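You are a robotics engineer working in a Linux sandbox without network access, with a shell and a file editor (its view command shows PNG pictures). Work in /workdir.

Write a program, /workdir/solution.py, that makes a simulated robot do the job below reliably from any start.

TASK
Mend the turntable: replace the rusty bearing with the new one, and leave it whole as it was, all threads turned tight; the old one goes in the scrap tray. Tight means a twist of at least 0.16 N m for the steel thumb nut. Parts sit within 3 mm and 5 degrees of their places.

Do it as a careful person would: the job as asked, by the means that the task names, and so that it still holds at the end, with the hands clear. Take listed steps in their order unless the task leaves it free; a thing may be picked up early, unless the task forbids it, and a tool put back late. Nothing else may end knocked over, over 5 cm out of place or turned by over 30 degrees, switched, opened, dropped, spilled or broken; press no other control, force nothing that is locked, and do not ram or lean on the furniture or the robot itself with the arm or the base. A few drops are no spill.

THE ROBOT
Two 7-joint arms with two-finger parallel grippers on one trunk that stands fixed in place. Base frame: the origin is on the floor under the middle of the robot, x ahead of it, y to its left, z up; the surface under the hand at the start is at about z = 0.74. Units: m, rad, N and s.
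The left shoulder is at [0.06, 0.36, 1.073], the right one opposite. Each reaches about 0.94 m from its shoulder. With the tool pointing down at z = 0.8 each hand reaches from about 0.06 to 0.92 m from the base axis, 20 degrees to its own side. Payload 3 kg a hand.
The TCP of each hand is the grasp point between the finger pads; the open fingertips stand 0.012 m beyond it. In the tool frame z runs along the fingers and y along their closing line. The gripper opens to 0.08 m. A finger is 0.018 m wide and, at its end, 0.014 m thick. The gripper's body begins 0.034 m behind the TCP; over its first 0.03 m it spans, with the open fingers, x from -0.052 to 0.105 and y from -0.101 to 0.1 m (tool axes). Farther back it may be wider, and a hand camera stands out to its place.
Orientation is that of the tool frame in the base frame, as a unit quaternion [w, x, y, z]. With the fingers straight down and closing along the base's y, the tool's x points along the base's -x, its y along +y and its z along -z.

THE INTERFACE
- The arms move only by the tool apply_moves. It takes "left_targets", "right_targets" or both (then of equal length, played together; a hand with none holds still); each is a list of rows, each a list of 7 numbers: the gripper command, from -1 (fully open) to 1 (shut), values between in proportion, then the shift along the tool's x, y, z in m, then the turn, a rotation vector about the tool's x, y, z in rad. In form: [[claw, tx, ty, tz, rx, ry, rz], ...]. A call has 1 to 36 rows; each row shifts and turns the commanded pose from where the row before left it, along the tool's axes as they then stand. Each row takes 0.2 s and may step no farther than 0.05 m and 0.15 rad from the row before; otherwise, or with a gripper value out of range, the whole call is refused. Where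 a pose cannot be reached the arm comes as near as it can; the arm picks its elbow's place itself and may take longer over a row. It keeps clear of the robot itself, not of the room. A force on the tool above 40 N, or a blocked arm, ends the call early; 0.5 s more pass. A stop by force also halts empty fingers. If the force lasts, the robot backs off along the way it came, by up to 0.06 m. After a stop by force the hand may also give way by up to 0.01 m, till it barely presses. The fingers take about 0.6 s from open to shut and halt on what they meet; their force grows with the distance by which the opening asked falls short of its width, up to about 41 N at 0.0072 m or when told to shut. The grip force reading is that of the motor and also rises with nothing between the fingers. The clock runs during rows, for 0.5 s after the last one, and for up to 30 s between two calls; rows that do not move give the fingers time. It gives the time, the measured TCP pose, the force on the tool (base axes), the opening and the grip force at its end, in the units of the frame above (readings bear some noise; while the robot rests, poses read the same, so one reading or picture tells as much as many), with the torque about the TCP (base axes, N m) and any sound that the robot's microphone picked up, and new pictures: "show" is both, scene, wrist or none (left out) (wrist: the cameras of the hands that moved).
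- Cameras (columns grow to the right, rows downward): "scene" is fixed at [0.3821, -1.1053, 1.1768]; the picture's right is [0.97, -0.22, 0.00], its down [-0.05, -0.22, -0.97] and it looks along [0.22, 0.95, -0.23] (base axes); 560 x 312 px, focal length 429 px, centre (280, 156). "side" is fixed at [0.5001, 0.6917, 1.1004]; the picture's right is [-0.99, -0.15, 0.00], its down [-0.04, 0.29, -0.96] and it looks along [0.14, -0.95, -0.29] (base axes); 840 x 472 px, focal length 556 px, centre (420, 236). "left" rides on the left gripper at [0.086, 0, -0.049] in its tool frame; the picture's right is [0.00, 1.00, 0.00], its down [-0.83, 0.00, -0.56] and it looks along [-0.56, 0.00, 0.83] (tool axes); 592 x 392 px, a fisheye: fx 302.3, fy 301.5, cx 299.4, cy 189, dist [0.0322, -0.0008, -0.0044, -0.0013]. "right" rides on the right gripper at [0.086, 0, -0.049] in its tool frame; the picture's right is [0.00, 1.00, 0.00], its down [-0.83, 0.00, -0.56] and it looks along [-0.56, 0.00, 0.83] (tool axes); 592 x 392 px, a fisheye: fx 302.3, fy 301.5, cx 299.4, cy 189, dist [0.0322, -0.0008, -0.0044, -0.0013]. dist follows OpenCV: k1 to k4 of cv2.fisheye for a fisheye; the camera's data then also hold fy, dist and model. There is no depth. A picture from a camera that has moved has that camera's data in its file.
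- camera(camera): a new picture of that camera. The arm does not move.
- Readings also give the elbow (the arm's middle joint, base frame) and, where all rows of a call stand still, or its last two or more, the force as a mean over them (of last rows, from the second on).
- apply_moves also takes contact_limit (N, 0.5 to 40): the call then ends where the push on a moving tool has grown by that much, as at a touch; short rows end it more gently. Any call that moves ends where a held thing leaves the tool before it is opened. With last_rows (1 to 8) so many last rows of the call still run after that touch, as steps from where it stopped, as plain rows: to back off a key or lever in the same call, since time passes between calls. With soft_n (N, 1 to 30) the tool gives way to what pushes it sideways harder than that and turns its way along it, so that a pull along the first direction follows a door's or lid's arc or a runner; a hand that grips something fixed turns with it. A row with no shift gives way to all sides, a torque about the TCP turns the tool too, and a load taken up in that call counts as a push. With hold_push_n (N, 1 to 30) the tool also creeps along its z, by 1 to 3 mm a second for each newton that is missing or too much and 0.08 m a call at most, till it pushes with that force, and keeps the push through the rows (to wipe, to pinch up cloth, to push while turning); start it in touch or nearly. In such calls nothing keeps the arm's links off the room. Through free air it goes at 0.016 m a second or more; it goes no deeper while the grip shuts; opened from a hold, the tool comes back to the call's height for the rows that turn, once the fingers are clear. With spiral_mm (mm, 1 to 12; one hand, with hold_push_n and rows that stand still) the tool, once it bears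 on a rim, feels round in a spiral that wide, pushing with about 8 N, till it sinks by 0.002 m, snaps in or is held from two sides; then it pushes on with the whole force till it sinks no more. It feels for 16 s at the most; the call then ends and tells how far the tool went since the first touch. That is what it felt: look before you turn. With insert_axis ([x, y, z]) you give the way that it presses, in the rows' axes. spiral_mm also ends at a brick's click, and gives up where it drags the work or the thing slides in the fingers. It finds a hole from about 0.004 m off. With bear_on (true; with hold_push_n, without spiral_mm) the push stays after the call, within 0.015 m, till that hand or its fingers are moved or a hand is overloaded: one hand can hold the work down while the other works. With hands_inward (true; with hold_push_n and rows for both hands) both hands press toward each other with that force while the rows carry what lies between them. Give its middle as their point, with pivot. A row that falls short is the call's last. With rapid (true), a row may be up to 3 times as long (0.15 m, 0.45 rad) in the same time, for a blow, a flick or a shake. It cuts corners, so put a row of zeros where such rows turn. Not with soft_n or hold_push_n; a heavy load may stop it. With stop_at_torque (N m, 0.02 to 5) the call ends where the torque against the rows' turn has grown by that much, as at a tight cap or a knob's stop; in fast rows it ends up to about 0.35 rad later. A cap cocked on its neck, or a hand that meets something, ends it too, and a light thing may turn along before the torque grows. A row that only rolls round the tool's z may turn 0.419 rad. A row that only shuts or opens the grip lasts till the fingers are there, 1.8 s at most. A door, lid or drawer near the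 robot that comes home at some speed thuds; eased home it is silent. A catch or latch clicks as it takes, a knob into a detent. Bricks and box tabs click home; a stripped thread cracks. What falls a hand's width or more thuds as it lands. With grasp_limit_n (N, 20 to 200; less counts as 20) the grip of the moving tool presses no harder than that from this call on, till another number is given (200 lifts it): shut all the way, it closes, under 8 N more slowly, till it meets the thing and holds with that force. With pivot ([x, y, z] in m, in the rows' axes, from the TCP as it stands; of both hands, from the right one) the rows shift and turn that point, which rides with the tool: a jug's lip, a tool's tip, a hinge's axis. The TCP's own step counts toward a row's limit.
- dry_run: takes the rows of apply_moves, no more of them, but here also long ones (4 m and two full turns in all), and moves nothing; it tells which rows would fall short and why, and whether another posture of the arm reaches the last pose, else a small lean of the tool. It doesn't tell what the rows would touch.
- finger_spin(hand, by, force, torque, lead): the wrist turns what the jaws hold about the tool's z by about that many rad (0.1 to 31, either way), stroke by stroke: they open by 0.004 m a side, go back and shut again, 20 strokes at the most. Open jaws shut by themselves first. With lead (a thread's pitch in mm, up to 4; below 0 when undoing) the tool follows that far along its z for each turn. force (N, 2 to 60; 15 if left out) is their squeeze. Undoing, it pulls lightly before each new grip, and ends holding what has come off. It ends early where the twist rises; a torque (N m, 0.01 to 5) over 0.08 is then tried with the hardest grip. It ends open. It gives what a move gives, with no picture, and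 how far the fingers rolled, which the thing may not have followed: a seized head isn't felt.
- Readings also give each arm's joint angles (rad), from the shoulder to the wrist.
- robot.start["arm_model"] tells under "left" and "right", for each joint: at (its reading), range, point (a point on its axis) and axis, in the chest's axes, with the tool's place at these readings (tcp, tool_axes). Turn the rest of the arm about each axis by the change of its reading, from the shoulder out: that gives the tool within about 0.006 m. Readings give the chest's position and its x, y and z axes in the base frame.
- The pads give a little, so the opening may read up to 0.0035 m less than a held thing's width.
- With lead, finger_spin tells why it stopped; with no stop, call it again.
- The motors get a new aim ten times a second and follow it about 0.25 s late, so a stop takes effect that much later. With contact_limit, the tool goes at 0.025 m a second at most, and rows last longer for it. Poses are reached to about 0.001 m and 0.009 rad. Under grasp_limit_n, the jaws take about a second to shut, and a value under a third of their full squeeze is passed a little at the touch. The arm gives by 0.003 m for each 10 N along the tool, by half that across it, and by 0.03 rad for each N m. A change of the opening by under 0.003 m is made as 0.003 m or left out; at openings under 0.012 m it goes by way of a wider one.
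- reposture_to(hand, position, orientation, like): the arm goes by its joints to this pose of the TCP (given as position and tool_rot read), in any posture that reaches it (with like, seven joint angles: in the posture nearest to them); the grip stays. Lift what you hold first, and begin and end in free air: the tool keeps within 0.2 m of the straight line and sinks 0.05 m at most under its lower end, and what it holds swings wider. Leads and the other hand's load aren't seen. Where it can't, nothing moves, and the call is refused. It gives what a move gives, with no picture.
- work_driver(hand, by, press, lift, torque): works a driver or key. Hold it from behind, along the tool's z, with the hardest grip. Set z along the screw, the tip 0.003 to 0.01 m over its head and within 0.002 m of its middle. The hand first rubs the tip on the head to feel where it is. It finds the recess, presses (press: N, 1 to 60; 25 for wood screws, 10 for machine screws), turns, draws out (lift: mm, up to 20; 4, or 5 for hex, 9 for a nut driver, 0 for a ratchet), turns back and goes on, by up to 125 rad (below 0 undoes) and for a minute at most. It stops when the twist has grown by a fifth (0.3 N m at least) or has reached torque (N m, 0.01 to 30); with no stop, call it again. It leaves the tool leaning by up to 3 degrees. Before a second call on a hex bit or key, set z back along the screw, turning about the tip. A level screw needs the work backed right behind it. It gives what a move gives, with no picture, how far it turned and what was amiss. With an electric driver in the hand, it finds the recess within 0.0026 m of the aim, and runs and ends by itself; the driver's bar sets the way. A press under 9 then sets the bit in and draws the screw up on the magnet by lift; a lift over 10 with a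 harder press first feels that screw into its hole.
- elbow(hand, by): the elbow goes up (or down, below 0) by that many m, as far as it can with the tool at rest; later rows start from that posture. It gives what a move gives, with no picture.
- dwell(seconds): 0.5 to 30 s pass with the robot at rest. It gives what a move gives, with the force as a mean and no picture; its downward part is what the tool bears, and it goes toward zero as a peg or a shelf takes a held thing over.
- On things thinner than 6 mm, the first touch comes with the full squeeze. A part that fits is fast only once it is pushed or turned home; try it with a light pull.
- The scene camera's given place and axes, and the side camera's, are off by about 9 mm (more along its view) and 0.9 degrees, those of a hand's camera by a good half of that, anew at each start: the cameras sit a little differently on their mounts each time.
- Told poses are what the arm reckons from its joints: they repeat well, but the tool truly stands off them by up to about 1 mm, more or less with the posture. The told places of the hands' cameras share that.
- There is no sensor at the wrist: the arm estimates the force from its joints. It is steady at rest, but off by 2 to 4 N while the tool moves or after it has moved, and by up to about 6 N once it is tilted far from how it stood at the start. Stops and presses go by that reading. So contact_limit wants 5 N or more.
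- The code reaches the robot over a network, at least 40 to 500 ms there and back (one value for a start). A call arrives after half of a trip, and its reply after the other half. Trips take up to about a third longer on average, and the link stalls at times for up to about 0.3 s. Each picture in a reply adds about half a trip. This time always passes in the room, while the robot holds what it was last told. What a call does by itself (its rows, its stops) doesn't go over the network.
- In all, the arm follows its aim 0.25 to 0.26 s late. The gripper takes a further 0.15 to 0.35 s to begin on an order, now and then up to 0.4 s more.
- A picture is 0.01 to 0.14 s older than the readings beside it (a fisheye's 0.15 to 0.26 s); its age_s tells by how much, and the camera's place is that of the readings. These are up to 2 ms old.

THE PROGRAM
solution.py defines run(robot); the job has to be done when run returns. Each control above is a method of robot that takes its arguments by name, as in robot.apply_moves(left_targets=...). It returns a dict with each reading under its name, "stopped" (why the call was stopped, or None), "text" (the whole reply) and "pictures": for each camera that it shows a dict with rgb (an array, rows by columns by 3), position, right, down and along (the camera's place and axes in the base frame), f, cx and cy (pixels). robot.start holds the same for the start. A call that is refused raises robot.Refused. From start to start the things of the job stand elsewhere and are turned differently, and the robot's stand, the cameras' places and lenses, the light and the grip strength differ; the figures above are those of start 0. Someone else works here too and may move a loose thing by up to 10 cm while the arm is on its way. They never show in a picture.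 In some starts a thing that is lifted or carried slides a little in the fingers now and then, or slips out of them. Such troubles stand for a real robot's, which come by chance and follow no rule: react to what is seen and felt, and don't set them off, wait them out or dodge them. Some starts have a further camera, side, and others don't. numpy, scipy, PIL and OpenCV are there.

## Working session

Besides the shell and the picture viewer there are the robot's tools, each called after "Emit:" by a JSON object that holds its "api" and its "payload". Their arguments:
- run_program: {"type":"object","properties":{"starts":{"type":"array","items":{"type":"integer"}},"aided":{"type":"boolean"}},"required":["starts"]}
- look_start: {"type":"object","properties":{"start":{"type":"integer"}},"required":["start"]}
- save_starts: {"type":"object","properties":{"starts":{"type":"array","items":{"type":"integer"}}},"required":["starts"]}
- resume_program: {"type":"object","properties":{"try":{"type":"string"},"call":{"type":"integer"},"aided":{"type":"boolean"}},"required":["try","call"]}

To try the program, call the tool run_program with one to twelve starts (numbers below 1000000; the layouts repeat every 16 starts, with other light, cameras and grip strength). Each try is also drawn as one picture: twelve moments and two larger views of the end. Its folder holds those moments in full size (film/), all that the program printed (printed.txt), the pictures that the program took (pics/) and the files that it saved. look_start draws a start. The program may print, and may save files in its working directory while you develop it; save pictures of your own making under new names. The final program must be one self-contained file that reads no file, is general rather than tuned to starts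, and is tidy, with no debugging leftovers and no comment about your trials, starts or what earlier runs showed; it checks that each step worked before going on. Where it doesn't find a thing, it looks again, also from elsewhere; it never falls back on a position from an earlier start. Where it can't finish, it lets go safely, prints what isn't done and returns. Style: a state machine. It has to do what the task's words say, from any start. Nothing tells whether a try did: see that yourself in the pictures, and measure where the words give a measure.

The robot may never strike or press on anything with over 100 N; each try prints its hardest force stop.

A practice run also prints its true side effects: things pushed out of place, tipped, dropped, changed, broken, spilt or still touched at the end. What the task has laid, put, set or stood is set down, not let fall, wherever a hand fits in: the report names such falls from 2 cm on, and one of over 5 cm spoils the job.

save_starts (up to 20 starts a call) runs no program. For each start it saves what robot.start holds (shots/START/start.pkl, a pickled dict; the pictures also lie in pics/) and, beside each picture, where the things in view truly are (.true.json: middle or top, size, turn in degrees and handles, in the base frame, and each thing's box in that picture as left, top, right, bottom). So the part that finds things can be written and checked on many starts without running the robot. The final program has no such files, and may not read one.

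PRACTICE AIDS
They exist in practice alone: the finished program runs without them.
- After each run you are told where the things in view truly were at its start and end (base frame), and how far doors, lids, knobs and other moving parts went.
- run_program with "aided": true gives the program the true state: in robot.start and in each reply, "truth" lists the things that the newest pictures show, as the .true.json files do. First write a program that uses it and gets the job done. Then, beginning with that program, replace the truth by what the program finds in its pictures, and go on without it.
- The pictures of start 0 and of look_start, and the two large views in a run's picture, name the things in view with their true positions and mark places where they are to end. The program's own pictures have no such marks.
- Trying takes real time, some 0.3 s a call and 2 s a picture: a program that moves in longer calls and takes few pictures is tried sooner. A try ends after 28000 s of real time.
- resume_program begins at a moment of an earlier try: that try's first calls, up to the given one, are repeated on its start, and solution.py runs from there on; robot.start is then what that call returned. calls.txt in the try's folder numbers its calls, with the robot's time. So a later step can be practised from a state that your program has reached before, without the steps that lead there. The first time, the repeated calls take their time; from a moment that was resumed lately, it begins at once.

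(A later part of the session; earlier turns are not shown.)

View /workdir/v/side.png

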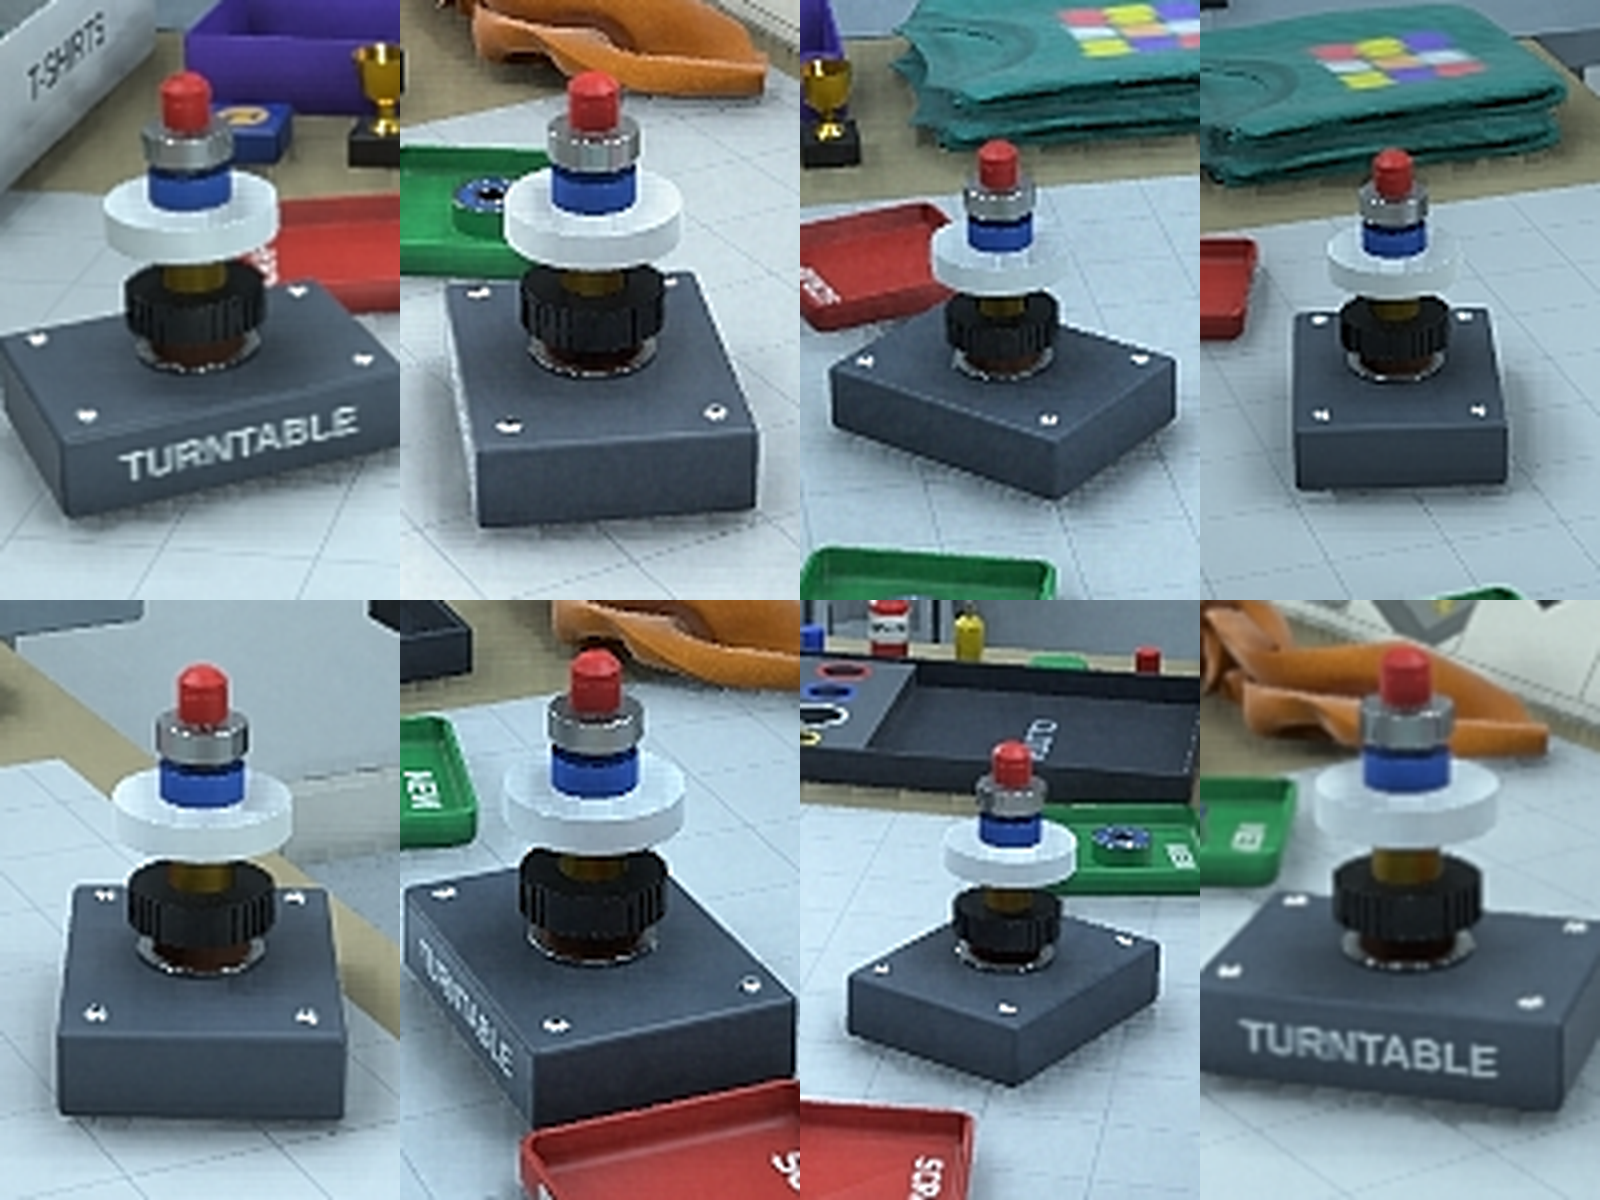

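```bash
mkdir -p /workdir/dev; cd /workdir; cat > dev/lib.py <<'E'
import numpy as np, cv2, pickle, time
from scipy.spatial.transform import Rotation as Rot
np.set_printoptions(precision=4, suppress=True, linewidth=200)
def q2R(q): return Rot.from_quat([q[1],q[2],q[3],q[0]]).as_matrix()
def R2q(R):
    q=Rot.from_matrix(R).as_quat(); return [float(q[3]),float(q[0]),float(q[1]),float(q[2])]
DOWN=np.diag([-1.,1,-1])
def Rz(a): return Rot.from_rotvec([0,0,a]).as_matrix()
def Ry(a): return Rot.from_rotvec([0,a,0]).as_matrix()
def claw(w): return float(np.clip(1-w/0.04,-1,1))
class H:
    def __init__(s,robot):
        s.r=robot; s.last=robot.start; s.g={h:claw(s.last[h+'_opening']) if s.last[h+'_grasp_force']<3 else 1 for h in('left','right')}; s.n=0
    def pose(s,h): return np.array(s.last[h+'_position']),q2R(s.last[h+'_tool_rot'])
    def rep(s,h,tag=''):
        l=s.last; p,R=s.pose(h)
        print(tag,'t=%.1f'%l['clock'],h,p,'z',R[:,2],'y',R[:,1],'F',l[h+'_contact_force'],'T',l[h+'_ft_torque'],'open',l[h+'_opening'],l[h+'_grasp_force'],'stop',l['stopped'])
        ex=[x for x in l['text'].split('\n') if not x.startswith(('left_','right_','chest','clock'))]
        if ex: print('    ',ex)
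    def call(s,name,**k):
        s.last=getattr(s.r,name)(**k); return s.last
    def rows(s,h,p,R,step=0.04,ang=0.14,g=None):
        p0,R0=s.pose(h); p=np.array(p,float)
        if R is None: R=R0
        rv=Rot.from_matrix(R0.T@R).as_rotvec()
        n=max(1,int(np.ceil(np.linalg.norm(p-p0)/step)),int(np.ceil(np.linalg.norm(rv)/ang)))
        if g is not None: s.g[h]=g
        out=[]
        for i in range(n):
            Ri=R0@Rot.from_rotvec(rv*i/n).as_matrix()
            out.append([s.g[h]]+list(map(float,Ri.T@(p-p0)/n))+list(map(float,rv/n)))
        return out
    def move(s,h,p,R=None,step=0.04,ang=0.14,g=None,hold=0,**k):
        rows=s.rows(h,p,R,step,ang,g)+[[s.g[h],0,0,0,0,0,0]]*hold
        while rows:
            s.call('apply_moves',**{h+'_targets':rows[:36]},**k); rows=rows[36:]
            if s.last['stopped']: break
        s.rep(h,'move'); return s.last
    def rel(s,h,d,**k):
        return s.move(h,s.pose(h)[0]+np.array(d),**k)
    def grip(s,h,g,n=3,**k):
        s.g[h]=g; s.call('apply_moves',**{h+'_targets':[[g,0,0,0,0,0,0]]*n},**k); s.rep(h,'grip'); return s.last
    def pic(s,c,tag=None):
        r=s.r.camera(camera=c); p=r['pictures'][c]
        if tag: pickle.dump((p,{k:v for k,v in s.last.items() if k not in('pictures','text')},r.get('truth')),open(tag+'.pkl','wb'))
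        s.truth=r.get('truth'); return p
    def tr(s,*names):
        T=s.truth
        for t in (T['things'] if isinstance(T,dict) else T):
            if any(n in t['name'] for n in names): print('   TRUTH',t['name'],t.get('centre'),t.get('yaw'),t.get('tilt'),t.get('foot_top_z'))
E
cat > dev/e1.py <<'E'
def run(robot):
    s=H(robot)
    print(robot.start.get('truth'))
    s.move('left',[0.55,0.38,0.93],DOWN)
    s.pic('side','a')
    s.move('left',[0.55,0.38,0.93],Rz(np.pi/2)@DOWN)
    s.pic('side','b')
    s.move('left',[0.55,0.38,0.93],Rz(np.pi/4)@DOWN)
    s.pic('side','c')
    s.move('left',[0.55,0.38,0.93],Rz(-np.pi/2)@DOWN)
    s.pic('side','d')
    print(s.last['text'])
    print(robot.camera(camera='left').keys())
    print([a for a in dir(robot)])
E
cat dev/lib.py dev/e1.py > solution.py
```

```text
(no output)
```

Emit:
{"api": "run_program", "payload": {"starts": [0], "aided": true}}

```text
start 0: the program ran to its end; ended at 11 s after 9 calls; force stops 0; side effects: none; picture: runs/002_start0/film.png
truly, at the start (base frame, m): turntable base middle [0.719, -0.003, 0.802], turned -146.0 degrees; new bearing middle [0.629, 0.206, 0.75], turned -61.0 degrees; black index disc middle [0.719, -0.003, 0.791], turned -146.0 degrees; brass sleeve middle [0.719, -0.003, 0.807], turned -146.0 degrees; white platter middle [0.719, -0.003, 0.822], turned -146.0 degrees; blue collar middle [0.719, -0.003, 0.833], turned -146.0 degrees; steel thumb nut middle [0.719, -0.003, 0.847], turned -146.0 degrees; red dust cap middle [0.719, -0.003, 0.863], turned -146.0 degrees; rusty bearing middle [0.719, -0.003, 0.778], turned -146.0 degrees; turn scrap top [0.705, -0.151, 0.744], turned -73.0 degrees; folded teal t-shirt middle [0.555, -0.364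, 0.771], turned -89.0 degrees; folded teal t-shirt middle [0.565, -0.36, 0.75], turned -91.0 degrees; trophy middle [0.715, -0.29, 0.766], turned -90.0 degrees; gift box middle [0.765, -0.4, 0.76], turned -90.0 degrees; medal middle [0.785, -0.29, 0.749], turned -86.0 degrees; scrap tray middle [0.705, -0.151, 0.748], turned -73.0 degrees
truly, at the end (base frame, m): turntable base middle [0.719, -0.003, 0.802], turned -146.0 degrees; new bearing middle [0.629, 0.206, 0.75], turned -61.0 degrees; black index disc middle [0.719, -0.003, 0.791], turned -146.0 degrees; brass sleeve middle [0.719, -0.003, 0.807], turned -146.0 degrees; white platter middle [0.719, -0.003, 0.822], turned -146.0 degrees; blue collar middle [0.719, -0.003, 0.833], turned -146.0 degrees; steel thumb nut middle [0.719, -0.003, 0.847], turned -146.0 degrees; red dust cap middle [0.719, -0.003, 0.863], turned -146.0 degrees; rusty bearing middle [0.719, -0.003, 0.778], turned -146.0 degrees; turn scrap top [0.705, -0.151, 0.744], turned -73.0 degrees; cube care case middle [0.58, 0.4, 0.752], turned -90.0 degrees; yellow tension key middle [0.555, 0.55, 0.763], turned -90.0 degrees; red oil dropper middle [0.503, 0.55, 0.771], turned -90.0 degrees; folded teal t-shirt middle [0.555, -0.364, 0.771], turned -89.0 degrees; green tin lid middle [0.613, 0.55, 0.745], turned -90.0 degrees; blue dropper cap middle [0.452, 0.55, 0.751], turned -90.0 degrees
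: [0.785, -0.29, 0.749], 'size': [0.042, 0.042, 0.018], 'yaw': -86.0, 'tilt': 0, 'foot_top_z': [0.74, 0.758]}, {'name': 'scrap tray', 'centre': [0.705, -0.151, 0.748], 'size': [0.095, 0.095, 0.016], 'yaw': -73.0, 'tilt': 0, 'foot_top_z': [0.74, 0.756]}]
move t=2.0 left [0.5496 0.3795 0.9298] z [-0.002 -0.004 -1.   ] y [-0.004  1.    -0.004] F [1.4, 0.0, 1.0] T [-0.13, -0.02, -0.07] open 0.0799 0.0 stop None
     ["left joints allow a turn about the tool's z of: [3.491, -2.094]"]
move t=5.1 left [0.5507 0.3797 0.9294] z [-0.0028  0.0057 -1.    ] y [-1.      0.0028  0.0028] F [-0.2, 2.0, 2.9] T [-0.17, 0.0, -0.04] open 0.0799 0.0 stop None
     ["left joints allow a turn about the tool's z of: [5.061, -0.524]"]
move t=7.0 left [0.5495 0.38   0.9301] z [ 0.0045 -0.0003 -1.    ] y [-0.7061  0.7081 -0.0034] F [0.0, 0.8, -0.9] T [-0.08, -0.15, 0.09] open 0.0799 0.0 stop None
     ["left joints allow a turn about the tool's z of: [4.363, -1.222]"]
move t=11.0 left [0.5495 0.3799 0.9305] z [ 0.  0. -1.] y [ 1.     -0.0071  0.    ] F [0.8, -0.1, 0.2] T [-0.02, -0.04, -0.28] open 0.0799 0.1 stop None
     ["left joints allow a turn about the tool's z of: [1.92, -3.665]"]
clock: 11.0
left_position: [0.5495, 0.3799, 0.9305]
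left_tool_rot: [0.0, 0.71, 0.705, 0.0]
left_contact_force: [0.8, -0.1, 0.2]
left_ft_torque: [-0.02, -0.04, -0.28]
left_opening: 0.0799
left_grasp_force: 0.1
left_joint angles: [0.037, 0.045, -0.077, 2.419, 0.005, 0.677, -1.623]
left_elbow: [0.157, 0.3629, 1.3849]
right_position: [0.563, -0.3175, 1.0225]
right_tool_rot: [-0.001, 0.0, 1.0, 0.0]
right_contact_force: [0.1, 0.4, -1.0]
right_ft_torque: [-0.13, 0.04, -0.03]
right_opening: 0.0799
right_grasp_force: 0.1
right_joint angles: [0.049, -0.07, 0.035, 2.285, 0.003, 0.929, 0.082]
right_elbow: [0.1201, -0.3538, 1.3938]
left joints allow a turn about the tool's z of: [1.92, -3.665]
chest position: [0.0002, -0.0002, 1.073]
chest axes: [[1.0, 0.0, 0.0], [0.0, 1.0, 0.0001], [0.0, -0.0001, 1.0]]
dict_keys(['stopped', 'text', 'taken', 'truth', 'pictures'])
['Refused', '__class__', '__delattr__', '__dict__', '__dir__', '__doc__', '__eq__', '__firstlineno__', '__format__', '__ge__', '__getattr__', '__getattribute__', '__getstate__', '__gt__', '__hash__', '__init__', '__init_subclass__', '__le__', '__lt__', '__module__', '__ne__', '__new__', '__reduce__', '__reduce_ex__', '__repr__', '__setattr__', '__sizeof__', '__static_attributes__', '__str__', '__subclasshook__', '__weakref__', '_answer', '_n', 'start']
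```

```bash
cd /workdir; ls -R runs/002_start0 | head -40; cat runs/002_start0/calls.txt; cat > dev/geo.py <<'E'
import sys; sys.path.insert(0,'/workdir/dev')
from lib import *
def proj(p,P):
    d=np.atleast_2d(P)-p['position']; X=d@p['right']; Y=d@p['down']; Z=d@p['along']
    if p.get('model')=='fisheye':
        r=np.hypot(X,Y); th=np.arctan2(r,Z); k=p['dist']; td=th*(1+k[0]*th**2+k[1]*th**4+k[2]*th**6+k[3]*th**8)
        s=td/np.maximum(r,1e-9); return np.c_[p['cx']+p['f']*X*s,p['cy']+p['fy']*Y*s]
    return np.c_[p['cx']+p['f']*X/Z,p['cy']+p['f']*Y/Z]
E
python3 - <<'E'
import sys; sys.path.insert(0,'/workdir/dev')
from geo import *
ims=[]
for t in 'abcd':
    p,l,_=pickle.load(open(f'runs/002_start0/{t}.pkl','rb'))
    im=cv2.resize(p['rgb'][:,:,::-1],None,fx=1,fy=1)
    ims.append(im)
cv2.imwrite('v/a.png',np.vstack([np.hstack(ims[:2]),np.hstack(ims[2:])]))
E
```

```text
runs/002_start0:
a.pkl
b.pkl
c.pkl
calls.txt
d.pkl
film
film.png
pics
printed.txt
solution.py

runs/002_start0/film:
00_0s.png
01_0s.png
02_5s.png
03_5s.png
04_5s.png
05_5s.png
06_11s.png
07_11s.png
08_11s.png
09_11s.png
10_11s.png
11_11s.png

runs/002_start0/pics:
000_left.json
000_left.png
000_right.json
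000_right.png
000_scene.json
000_scene.png
000_side.json
000_side.png
002_side.json
002_side.png
005_side.json
005_side.png
007_side.json
1 2.0 s apply_moves
2 2.0 s camera
3 5.1 s apply_moves
4 5.2 s camera
5 7.0 s apply_moves
6 7.0 s camera
7 11.0 s apply_moves
8 11.1 s camera
9 11.2 s camera
```

View /workdir/v/a.png

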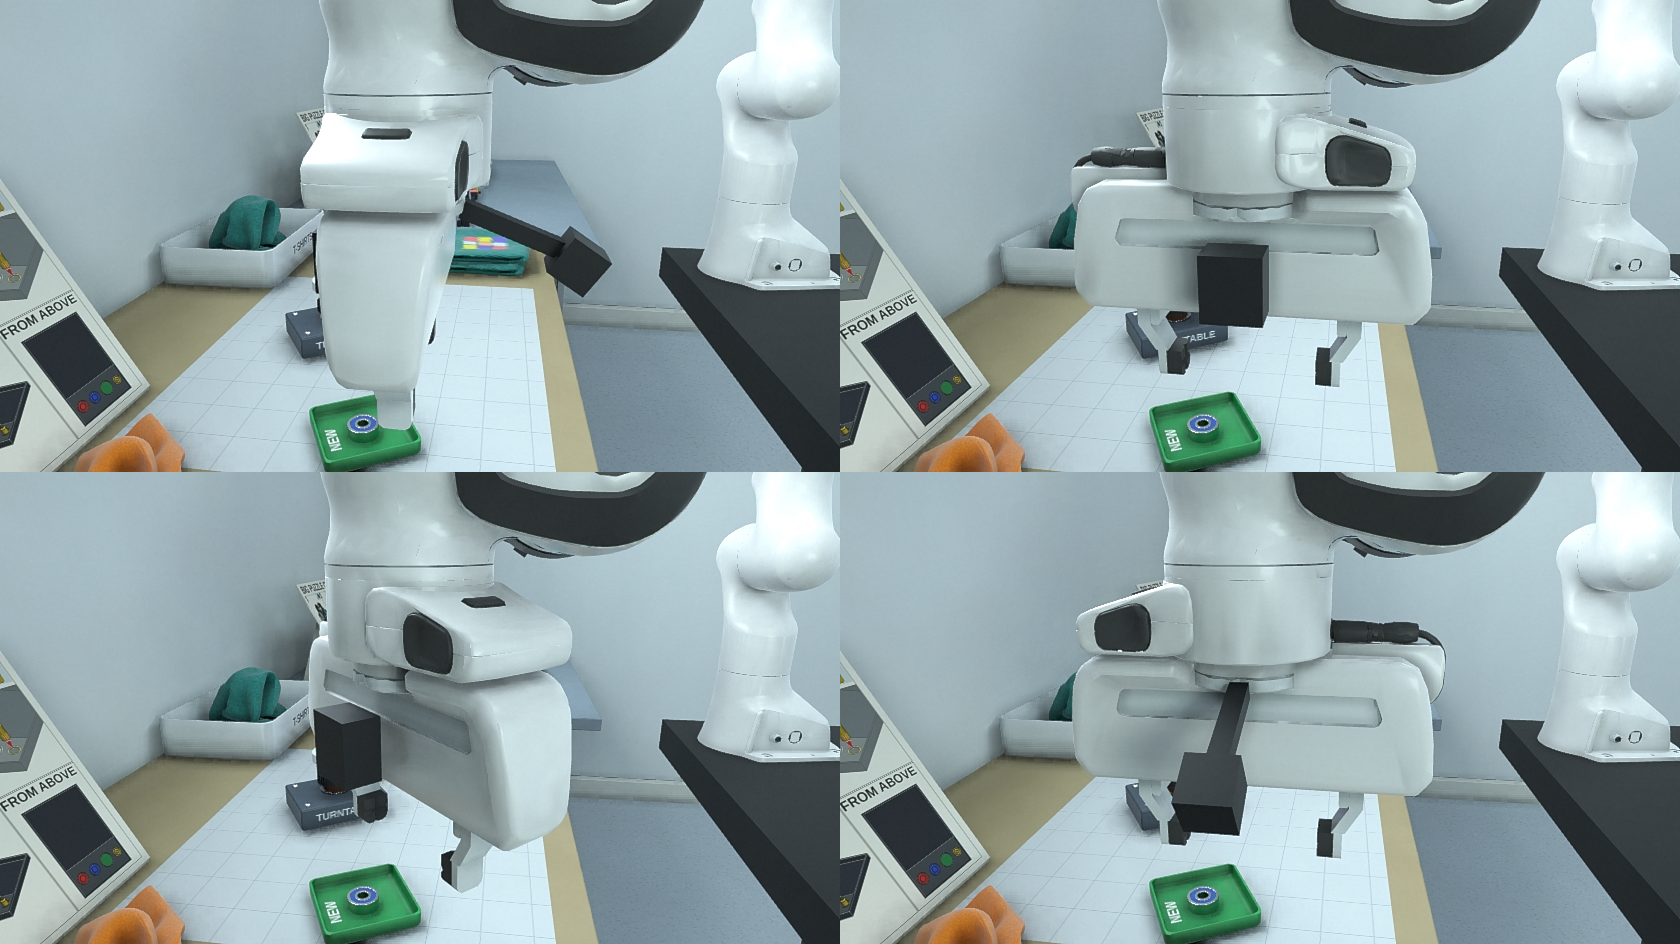

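```bash
cd /workdir; cat > dev/e2.py <<'E'
def tilt(th,yaw=0.):
    return Rz(yaw)@Ry(-th)@np.diag([1.,-1,-1])
def run(robot):
    s=H(robot)
    s.move('left',[0.50,0.33,1.03],DOWN)
    s.pic('side','a')
    s.move('left',[0.50,0.33,1.03],Rz(-np.pi/2)@DOWN)
    s.pic('side','b')
    s.move('left',[0.50,0.33,1.03],Rz(-np.pi+0.01)@DOWN)
    s.pic('side','c')
    s.pic('left','c2')
    print(s.last['left_joint angles'])
    s.move('left',[0.60,0.1,0.95],tilt(0.65))
    print(s.last['left_joint angles'])
    s.pic('left','d')
    s.move('left',[0.719,-0.003,0.90],tilt(0.65))
    print(s.last['left_joint angles'])
    s.pic('left','e')
    s.pic('side','f')
    s.move('left',[0.629,0.206,0.90],tilt(0.65))
    s.move('left',[0.629,0.206,0.79],tilt(0.65))
    s.pic('left','g')
    s.pic('side','h')
    print(s.last['left_joint angles'])
E
cat dev/lib.py dev/e2.py > solution.py
```

```text
(no output)
```

Emit:
{"api": "run_program", "payload": {"starts": [0], "aided": true}}

```text
start 0: the program ran to its end; ended at 16 s after 16 calls; force stops 0; side effects: none; picture: runs/003_start0/film.png
truly, at the start (base frame, m): turntable base middle [0.719, -0.003, 0.802], turned -146.0 degrees; new bearing middle [0.629, 0.206, 0.75], turned -61.0 degrees; black index disc middle [0.719, -0.003, 0.791], turned -146.0 degrees; brass sleeve middle [0.719, -0.003, 0.807], turned -146.0 degrees; white platter middle [0.719, -0.003, 0.822], turned -146.0 degrees; blue collar middle [0.719, -0.003, 0.833], turned -146.0 degrees; steel thumb nut middle [0.719, -0.003, 0.847], turned -146.0 degrees; red dust cap middle [0.719, -0.003, 0.863], turned -146.0 degrees; rusty bearing middle [0.719, -0.003, 0.778], turned -146.0 degrees; turn scrap top [0.705, -0.151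, 0.744], turned -73.0 degrees; folded teal t-shirt middle [0.555, -0.364, 0.771], turned -89.0 degrees; folded teal t-shirt middle [0.565, -0.36, 0.75], turned -91.0 degrees; trophy middle [0.715, -0.29, 0.766], turned -90.0 degrees; gift box middle [0.765, -0.4, 0.76], turned -90.0 degrees; medal middle [0.785, -0.29, 0.749], turned -86.0 degrees; scrap tray middle [0.705, -0.151, 0.748], turned -73.0 degrees
truly, at the end (base frame, m): turntable base middle [0.719, -0.003, 0.802], turned -146.0 degrees; new bearing middle [0.629, 0.206, 0.75], turned -61.0 degrees; black index disc middle [0.719, -0.003, 0.791], turned -146.0 degrees; brass sleeve middle [0.719, -0.003, 0.807], turned -146.0 degrees; white platter middle [0.719, -0.003, 0.822], turned -146.0 degrees; blue collar middle [0.719, -0.003, 0.833], turned -146.0 degrees; steel thumb nut middle [0.719, -0.003, 0.847], turned -146.0 degrees; red dust cap middle [0.719, -0.003, 0.863], turned -146.0 degrees; rusty bearing middle [0.719, -0.003, 0.778], turned -146.0 degrees; turn scrap top [0.705, -0.151, 0.744], turned -73.0 degrees; spares tray middle [0.629, 0.206, 0.748], turned -61.0 degrees; cube care case middle [0.58, 0.4, 0.752], turned -90.0 degrees; orange cloth middle [0.811, 0.336, 0.755], its own corners [[0.779, 0.436, 0.741], [0.813, 0.362, 0.741], [0.888, 0.274, 0.741], [0.857, 0.375, 0.742]], 27% lying open; folded teal t-shirt middle [0.555, -0.364, 0.771], turned -89.0 degrees; folded teal t-shirt middle [0.565, -0.36, 0.75], turned -91.0 degrees; trophy middle [0.715, -0.29, 0.766], turned -90.0 degrees
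move t=1.6 left [0.5    0.3298 1.0298] z [ 0.    -0.004 -1.   ] y [-0.002  1.    -0.004] F [0.8, 0.5, 3.3] T [0.01, -0.04, -0.1] open 0.0799 0.0 stop None
     ["left joints allow a turn about the tool's z of: [4.538, -2.094]"]
move t=4.7 left [0.4998 0.33   1.0296] z [ 0.      0.0057 -1.    ] y [ 1.     -0.0057 -0.    ] F [-0.8, 0.7, 1.0] T [-0.08, -0.15, -0.2] open 0.0799 0.0 stop None
     ["left joints allow a turn about the tool's z of: [2.967, -3.665]"]
move t=7.7 left [0.5001 0.3296 1.0299] z [ 0.    -0.002 -1.   ] y [ 0.01   -0.9999  0.002 ] F [1.3, 2.5, 1.2] T [-0.04, 0.2, -0.16] open 0.0799 0.1 stop None
     ["left joints allow a turn about the tool's z of: [1.396, -5.236]"]
[0.541, -0.3, -0.461, 2.477, -0.161, 0.942, -2.937]
move t=10.1 left [0.5998 0.1002 0.9496] z [ 0.603   0.0019 -0.7977] y [ 0.0006 -1.     -0.0019] F [-0.3, 3.6, 2.2] T [-0.24, 0.0, -0.31] open 0.0799 0.0 stop None
     ["left joints allow a turn about the tool's z of: [2.094, -5.585]"]
[0.77, 0.225, -0.393, 2.269, -1.194, 0.175, -1.59]
move t=11.9 left [ 0.7198 -0.0035  0.9   ] z [ 0.6045  0.0019 -0.7966] y [ 0.0006 -1.     -0.0019] F [-1.1, 2.1, 1.8] T [-0.09, -0.02, -0.16] open 0.0799 0.0 stop None
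     ["left joints allow a turn about the tool's z of: [1.92, -5.236]"]
[0.63, 0.674, -0.166, 1.71, -0.838, 0.284, -1.854]
move t=14.2 left [0.6288 0.207  0.899 ] z [ 0.6096 -0.0038 -0.7927] y [-0.0013 -1.      0.0038] F [-2.3, 3.3, 1.8] T [-0.29, -0.12, -0.32] open 0.0799 0.0 stop None
     ["left joints allow a turn about the tool's z of: [2.443, -6.109]"]
move t=15.3 left [0.6287 0.2055 0.7899] z [ 0.603   0.     -0.7977] y [ 0. -1.  0.] F [-1.6, 4.7, 3.7] T [-0.4, 0.15, -0.58] open 0.0799 0.1 stop None
     ["left joints allow a turn about the tool's z of: [1.92, -5.76]"]
[1.082, 0.949, -0.937, 2.25, -0.719, -0.545, -1.756]
```

```bash
cd /workdir; python3 - <<'E'
import sys; sys.path.insert(0,'/workdir/dev')
from geo import *
ims=[]
for t in 'ac':
    p,l,_=pickle.load(open(f'runs/003_start0/{t}.pkl','rb'))
    P=np.array(l['left_position']);R=q2R(l['left_tool_rot'])
    # resample on tool's x-z plane, 0.25mm/px
    xs=np.arange(-0.08,0.13,0.00025); zs=np.arange(-0.14,0.03,0.00025)
    X,Z=np.meshgrid(xs,zs)
    uv=proj(p,P+np.c_[X.ravel(),0*X.ravel(),Z.ravel()]@R.T).astype(np.float32)
    im=cv2.remap(p['rgb'][:,:,::-1].copy(),uv[:,0].reshape(X.shape),uv[:,1].reshape(X.shape),cv2.INTER_CUBIC)
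    for x in np.arange(-0.08,0.13,0.01):
        u=int(round((x+0.08)/0.00025)); cv2.line(im,(u,0),(u,1000),(0,255,255) if abs(x)>1e-6 else (0,0,255),1); cv2.putText(im,'%d'%round(x*1000),(u+2,12),0,0.4,(0,0,255))
    for z in np.arange(-0.14,0.03,0.01):
        u=int(round((z+0.14)/0.00025)); cv2.line(im,(0,u),(1000,u),(0,255,255) if abs(z)>1e-6 else (0,0,255),1); cv2.putText(im,'%d'%round(z*1000),(2,u-2),0,0.4,(0,0,255))
    ims.append(im)
cv2.imwrite('v/a.png',np.hstack(ims))
ims=[pickle.load(open(f'runs/003_start0/{t}.pkl','rb'))[0]['rgb'][:,:,::-1] for t in ['d','e','g']]
f=pickle.load(open(f'runs/003_start0/f.pkl','rb'))[0]['rgb'][40:432,100:692,::-1]
cv2.imwrite('v/b.png',cv2.resize(np.vstack([np.hstack(ims[:2]),np.hstack([ims[2],f])]),None,fx=1.4,fy=1.4,interpolation=cv2.INTER_CUBIC))
E
```

```text
(no output)
```

View /workdir/v/a.png

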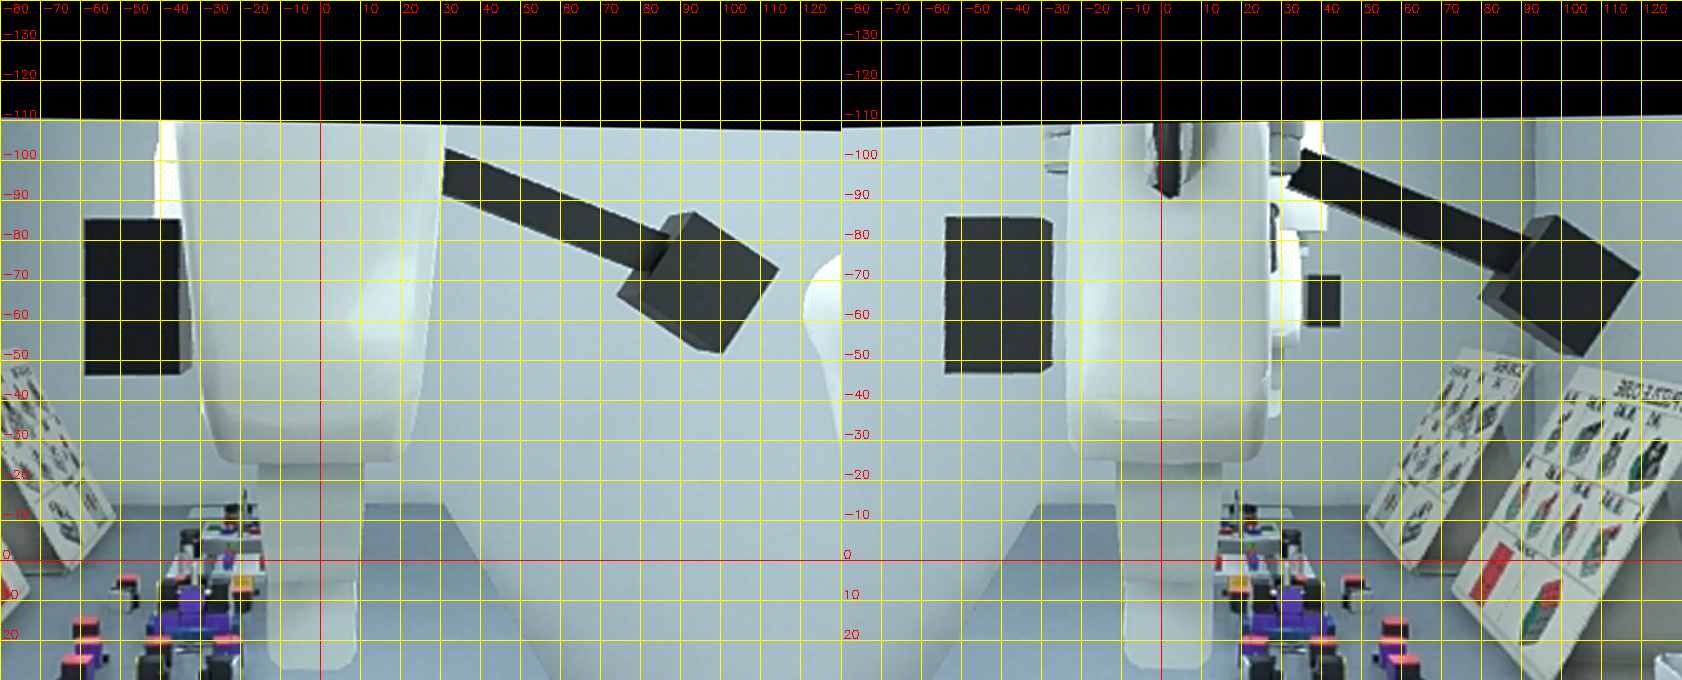

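View /workdir/v/b.png

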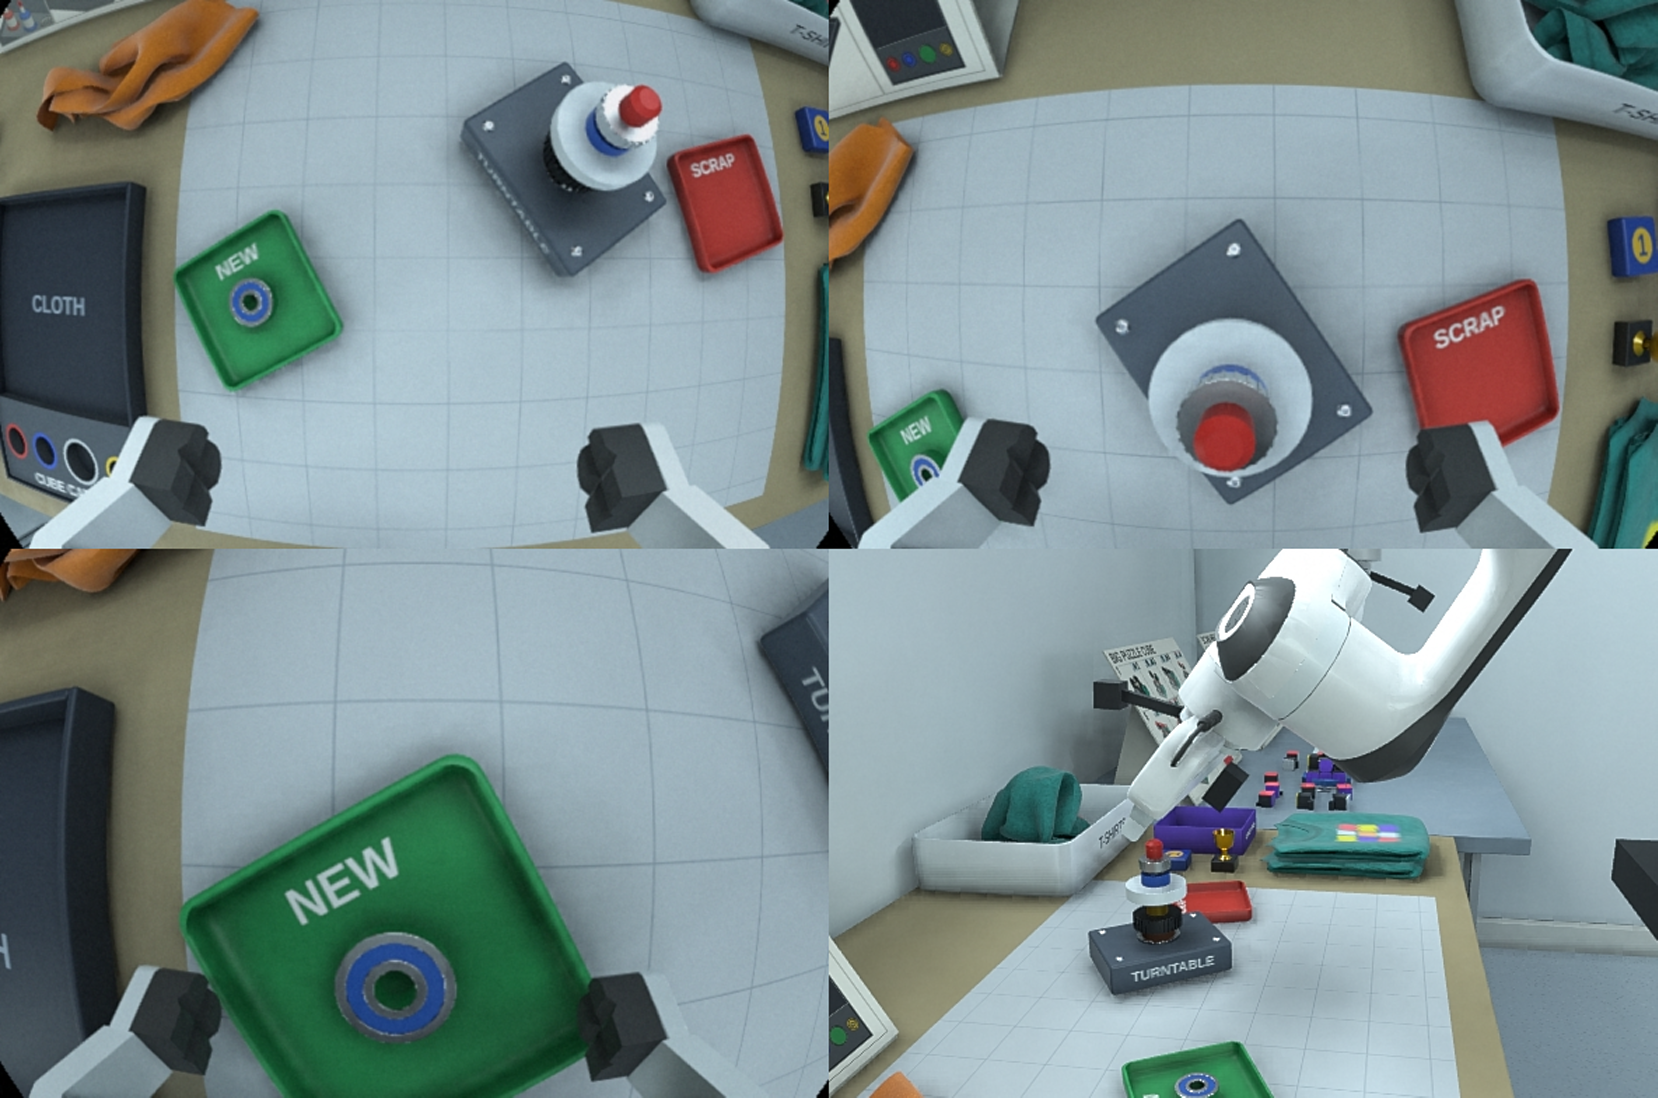

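```bash
cd /workdir; cat >> dev/lib.py <<'E'
def tilt(th,yaw=0.):
    return Rz(yaw)@Ry(-th)@np.diag([1.,-1,-1])
E
sed -i 's/x.startswith((.left_.,.right_.,.chest.,.clock.))/x.startswith(("left_","right_","chest","clock","left joints","right joints"))/' dev/lib.py
cat > dev/e3.py <<'E'
def run(robot):
    s=H(robot); h='left'
    T=np.array([0.719,-0.003,0.]); U=np.array([0,0,1.])
    Rv=tilt(0,-1.2)
    s.move(h,[0.6,0.1,1.0],tilt(0,-2.4))
    s.move(h,T+U*0.92,Rv,g=claw(0.05))
    s.move(h,T+U*0.869,Rv,step=0.015)
    s.pic(h,'a')
    s.grip(h,1,n=1,grasp_limit_n=30)
    s.grip(h,1,n=3)
    for i in range(6):
        s.rel(h,[0,0,0.002],hold=3)
    s.pic(h,'b'); s.tr('cap','base')
    s.rel(h,[0,0,0.03],step=0.01)
    s.pic(h,'c'); s.tr('cap','base')
    s.pic('side','c2')
    s.move(h,[0.55,0.1,0.92],Rv)
    s.move(h,[0.55,0.1,0.765],Rv)
    s.move(h,[0.55,0.1,0.750],Rv,step=0.002,contact_limit=5)
    s.grip(h,claw(0.05),n=1)
    s.rel(h,[0,0,0.16])
    s.move(h,T+U*0.92,Rv)
    s.pic(h,'d'); s.tr('cap','base','nut')
    s.move(h,T+U*0.855,Rv,step=0.015)
    s.pic(h,'e')
E
cat dev/lib.py dev/e3.py > solution.py
```

```text
(no output)
```

Emit:
{"api": "run_program", "payload": {"starts": [0], "aided": true}}

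```text
start 0: the program ran to its end; ended at 32 s after 25 calls; force stops 0; side effects: none; picture: runs/004_start0/film.png
truly, at the start (base frame, m): turntable base middle [0.719, -0.003, 0.802], turned -146.0 degrees; new bearing middle [0.629, 0.206, 0.75], turned -61.0 degrees; black index disc middle [0.719, -0.003, 0.791], turned -146.0 degrees; brass sleeve middle [0.719, -0.003, 0.807], turned -146.0 degrees; white platter middle [0.719, -0.003, 0.822], turned -146.0 degrees; blue collar middle [0.719, -0.003, 0.833], turned -146.0 degrees; steel thumb nut middle [0.719, -0.003, 0.847], turned -146.0 degrees; red dust cap middle [0.719, -0.003, 0.863], turned -146.0 degrees; rusty bearing middle [0.719, -0.003, 0.778], turned -146.0 degrees; turn scrap top [0.705, -0.151, 0.744], turned -73.0 degrees; folded teal t-shirt middle [0.555, -0.364, 0.771], turned -89.0 degrees; folded teal t-shirt middle [0.565, -0.36, 0.75], turned -91.0 degrees; trophy middle [0.715, -0.29, 0.766], turned -90.0 degrees; gift box middle [0.765, -0.4, 0.76], turned -90.0 degrees; medal middle [0.785, -0.29, 0.749], turned -86.0 degrees; scrap tray middle [0.705, -0.151, 0.748], turned -73.0 degrees
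truly, at the end (base frame, m): turntable base middle [0.719, -0.003, 0.802], turned -146.0 degrees; new bearing middle [0.629, 0.206, 0.75], turned -61.0 degrees; black index disc middle [0.719, -0.003, 0.791], turned -146.0 degrees; brass sleeve middle [0.719, -0.003, 0.807], turned -146.0 degrees; white platter middle [0.719, -0.003, 0.822], turned -146.0 degrees; blue collar middle [0.719, -0.003, 0.833], turned -146.0 degrees; steel thumb nut middle [0.719, -0.003, 0.847], turned -146.0 degrees; red dust cap middle [0.551, 0.101, 0.748], turned -144.0 degrees; rusty bearing middle [0.719, -0.003, 0.778], turned -146.0 degrees; turn scrap top [0.705, -0.151, 0.744], turned -73.0 degrees; scrap tray middle [0.705, -0.151, 0.748], turned -73.0 degrees; spares tray middle [0.629, 0.206, 0.748], turned -61.0 degrees; folded teal t-shirt middle [0.555, -0.364, 0.771], turned -89.0 degrees; folded teal t-shirt middle [0.565, -0.36, 0.75], turned -91.0 degrees; trophy middle [0.715, -0.29, 0.766], turned -90.0 degrees; medal middle [0.785, -0.29, 0.749], turned -86.0 degrees
 [-0.2, 0.06, -0.28] open 0.0148 26.8 stop None
move t=17.4 left [ 0.7193 -0.0047  0.8796] z [ 0.0028  0.0005 -1.    ] y [-0.9314 -0.364  -0.0028] F [1.9, 1.5, 0.7] T [-0.15, 0.24, -0.24] open 0.0148 26.5 stop None
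move t=18.8 left [ 0.7193 -0.0042  0.8815] z [ 0.0028  0.0005 -1.    ] y [-0.9314 -0.364  -0.0028] F [0.6, 2.2, 0.4] T [-0.24, 0.01, -0.2] open 0.0148 26.0 stop None
   TRUTH turntable base [0.719, -0.003, 0.802] -146.0 0 [0.74, 0.863]
   TRUTH red dust cap [0.718, -0.004, 0.874] -144.0 0 [0.866, 0.882]
move t=20.3 left [ 0.7188 -0.0037  0.9121] z [ 0.0028  0.0005 -1.    ] y [-0.9314 -0.364  -0.0028] F [0.1, 2.7, -1.0] T [-0.39, 0.2, -0.16] open 0.0148 26.6 stop None
   TRUTH turntable base [0.719, -0.003, 0.802] -146.0 0 [0.74, 0.863]
   TRUTH red dust cap [0.718, -0.003, 0.905] -144.0 0 [0.896, 0.913]
move t=22.2 left [0.5494 0.1004 0.9186] z [ 0. -0. -1.] y [-0.9314 -0.364   0.    ] F [1.2, -0.3, -0.1] T [-0.05, 0.09, -0.15] open 0.0148 25.7 stop None
move t=23.5 left [0.5504 0.0992 0.7661] z [-0.0011 -0.0017 -1.    ] y [-0.9314 -0.364   0.0017] F [0.3, 0.5, 0.5] T [-0.2, 0.03, -0.2] open 0.0148 25.5 stop None
move t=25.6 left [0.5511 0.0993 0.7557] z [-0.0028 -0.0005 -1.    ] y [-0.9324 -0.3615  0.0028] F [0.3, -1.1, 0.8] T [0.09, -0.02, -0.07] open 0.0148 26.1 stop stopped in row 7 (left hand): the force on the tool changed by as much as was asked; the commanded pose now lies on the row's line, as far along as the tool got
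     ["stopped in row 7 (left hand): the force on the tool changed by as much as was asked; the commanded pose now lies on the row's line, as far along as the tool got"]
grip t=26.8 left [0.5511 0.0993 0.7556] z [-0.0028 -0.0005 -1.    ] y [-0.9324 -0.3615  0.0028] F [-0.2, -0.9, 0.8] T [0.06, -0.07, -0.04] open 0.0498 0.0 stop None
move t=28.3 left [0.5495 0.1002 0.9155] z [-0.0011 -0.0017 -1.    ] y [-0.9324 -0.3615  0.0017] F [1.2, 0.4, -0.4] T [-0.02, 0.18, 0.0] open 0.0498 0.1 stop None
move t=29.9 left [ 0.7189 -0.0049  0.9207] z [-0.005   0.0034 -1.    ] y [-0.9324 -0.3615  0.0034] F [0.3, -0.6, -0.5] T [0.23, 0.0, -0.15] open 0.0498 0.1 stop None
   TRUTH turntable base [0.719, -0.003, 0.802] -146.0 0 [0.74, 0.863]
   TRUTH steel thumb nut [0.719, -0.003, 0.847] -146.0 0 [0.84, 0.854]
   TRUTH red dust cap [0.551, 0.101, 0.748] -144.0 0 [0.74, 0.756]
move t=31.6 left [ 0.7195 -0.0019  0.8547] z [ 0.0061 -0.0017 -1.    ] y [-0.9324 -0.3615 -0.005 ] F [0.3, 1.2, 0.9] T [-0.31, 0.05, -0.33] open 0.0498 0.0 stop None
```

```bash
cd /workdir; cat > dev/mont.py <<'E'
import sys,pickle,cv2,numpy as np,glob
run=glob.glob('/workdir/runs/%03d_*'%int(sys.argv[1]))[0]
sc=float(sys.argv[2]); nc=int(sys.argv[3])
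ims=[]
for t in sys.argv[4:]:
    crop=None
    if ':' in t: t,c=t.split(':'); crop=list(map(int,c.split(',')))
    im=pickle.load(open(f'{run}/{t}.pkl','rb'))[0]['rgb'][:,:,::-1]
    if crop: im=im[crop[1]:crop[3],crop[0]:crop[2]]
    k=min(592*sc/im.shape[1],392*sc/im.shape[0])
    im=cv2.resize(im,None,fx=k,fy=k,interpolation=cv2.INTER_CUBIC)
    o=np.zeros((int(392*sc)+1,int(592*sc)+1,3),np.uint8); o[:im.shape[0],:im.shape[1]]=im
    cv2.putText(o,t,(10,25),0,0.8,(0,255,255),2); ims.append(o)
while len(ims)%nc: ims.append(0*ims[0])
cv2.imwrite('/workdir/v/a.png',np.vstack([np.hstack(ims[i:i+nc]) for i in range(0,len(ims),nc)]))
E
python3 dev/mont.py 4 1 3 a b c c2:220,120,450,350 d e; head -c 2500 runs/004*/printed.txt
```

```text
move t=1.8 left [0.6    0.0996 1.    ] z [-0.0007  0.0019 -1.    ] y [-0.675   0.7378  0.0019] F [-1.1, 0.0, 1.3] T [-0.21, -0.2, -0.17] open 0.0799 0.0 stop None
move t=5.0 left [ 0.7195 -0.002   0.9196] z [-0.0017  0.0011 -1.    ] y [-0.9324 -0.3615  0.0011] F [0.0, 0.5, 2.3] T [-0.07, -0.17, -0.07] open 0.05 0.0 stop None
move t=7.1 left [ 0.7189 -0.0043  0.8694] z [-0.0017  0.0011 -1.    ] y [-0.9324 -0.3615  0.0011] F [0.2, 1.1, -0.4] T [-0.07, 0.01, -0.07] open 0.05 0.2 stop None
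grip t=9.4 left [ 0.7205 -0.0041  0.87  ] z [ 0.0067  0.0027 -1.    ] y [-0.9314 -0.364  -0.0072] F [3.4, -0.1, 1.7] T [0.13, -0.02, -0.03] open 0.015 26.5 stop None
grip t=10.6 left [ 0.7205 -0.0041  0.87  ] z [ 0.0067  0.0027 -1.    ] y [-0.9314 -0.364  -0.0072] F [3.4, -0.1, 1.7] T [0.1, 0.0, -0.02] open 0.015 27.1 stop None
move t=11.9 left [ 0.7205 -0.0041  0.87  ] z [ 0.0067  0.0027 -1.    ] y [-0.9314 -0.364  -0.0072] F [3.9, -0.5, -0.2] T [0.11, -0.01, -0.02] open 0.015 26.2 stop None
move t=13.3 left [ 0.7204 -0.004   0.8701] z [ 0.0056  0.001  -1.    ] y [-0.9314 -0.364  -0.0056] F [4.9, -0.7, -3.4] T [0.03, -0.03, -0.04] open 0.0148 25.9 stop None
move t=14.7 left [ 0.7194 -0.0038  0.8755] z [ 0.0056  0.001  -1.    ] y [-0.9314 -0.364  -0.0056] F [2.8, 0.7, 1.8] T [0.01, -0.01, -0.15] open 0.0148 26.3 stop None
     ['heard: pop']
move t=16.1 left [ 0.7194 -0.0038  0.8777] z [ 0.0056  0.001  -1.    ] y [-0.9314 -0.364  -0.0056] F [4.2, 1.7, 0.6] T [-0.2, 0.06, -0.28] open 0.0148 26.8 stop None
move t=17.4 left [ 0.7193 -0.0047  0.8796] z [ 0.0028  0.0005 -1.    ] y [-0.9314 -0.364  -0.0028] F [1.9, 1.5, 0.7] T [-0.15, 0.24, -0.24] open 0.0148 26.5 stop None
move t=18.8 left [ 0.7193 -0.0042  0.8815] z [ 0.0028  0.0005 -1.    ] y [-0.9314 -0.364  -0.0028] F [0.6, 2.2, 0.4] T [-0.24, 0.01, -0.2] open 0.0148 26.0 stop None
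   TRUTH turntable base [0.719, -0.003, 0.802] -146.0 0 [0.74, 0.863]
   TRUTH red dust cap [0.718, -0.004, 0.874] -144.0 0 [0.866, 0.882]
move t=20.3 left [ 0.7188 -0.0037  0.9121] z [ 0.0028  0.0005 -1.    ] y [-0.9314 -0.364  -0.0028] F [0.1, 2.7, -1.0] T [-0.39, 0.2, -0.16] open 0.0148 26.6 stop None
   TRUTH turntable base [0.719, -0.003, 0.802] -146.0 0 [0.74, 0.863]
   TRUTH red dust cap [0.718, -0.003, 0.905] -144.0 0 [0.896, 0.913]
move t=22.2 left [0.5494 0.1004 0.9186] z [ 0. -0. -1.] y [-0.9314 -0.364   0.    ] F [1.2, -0.3, -0.1] T [-0.05, 0.09, -0.15] open 0.0148 25.7 stop None
move t=23.5 left [0.5504 0.0992 0.7661] z [-0.0011 -0.001
```

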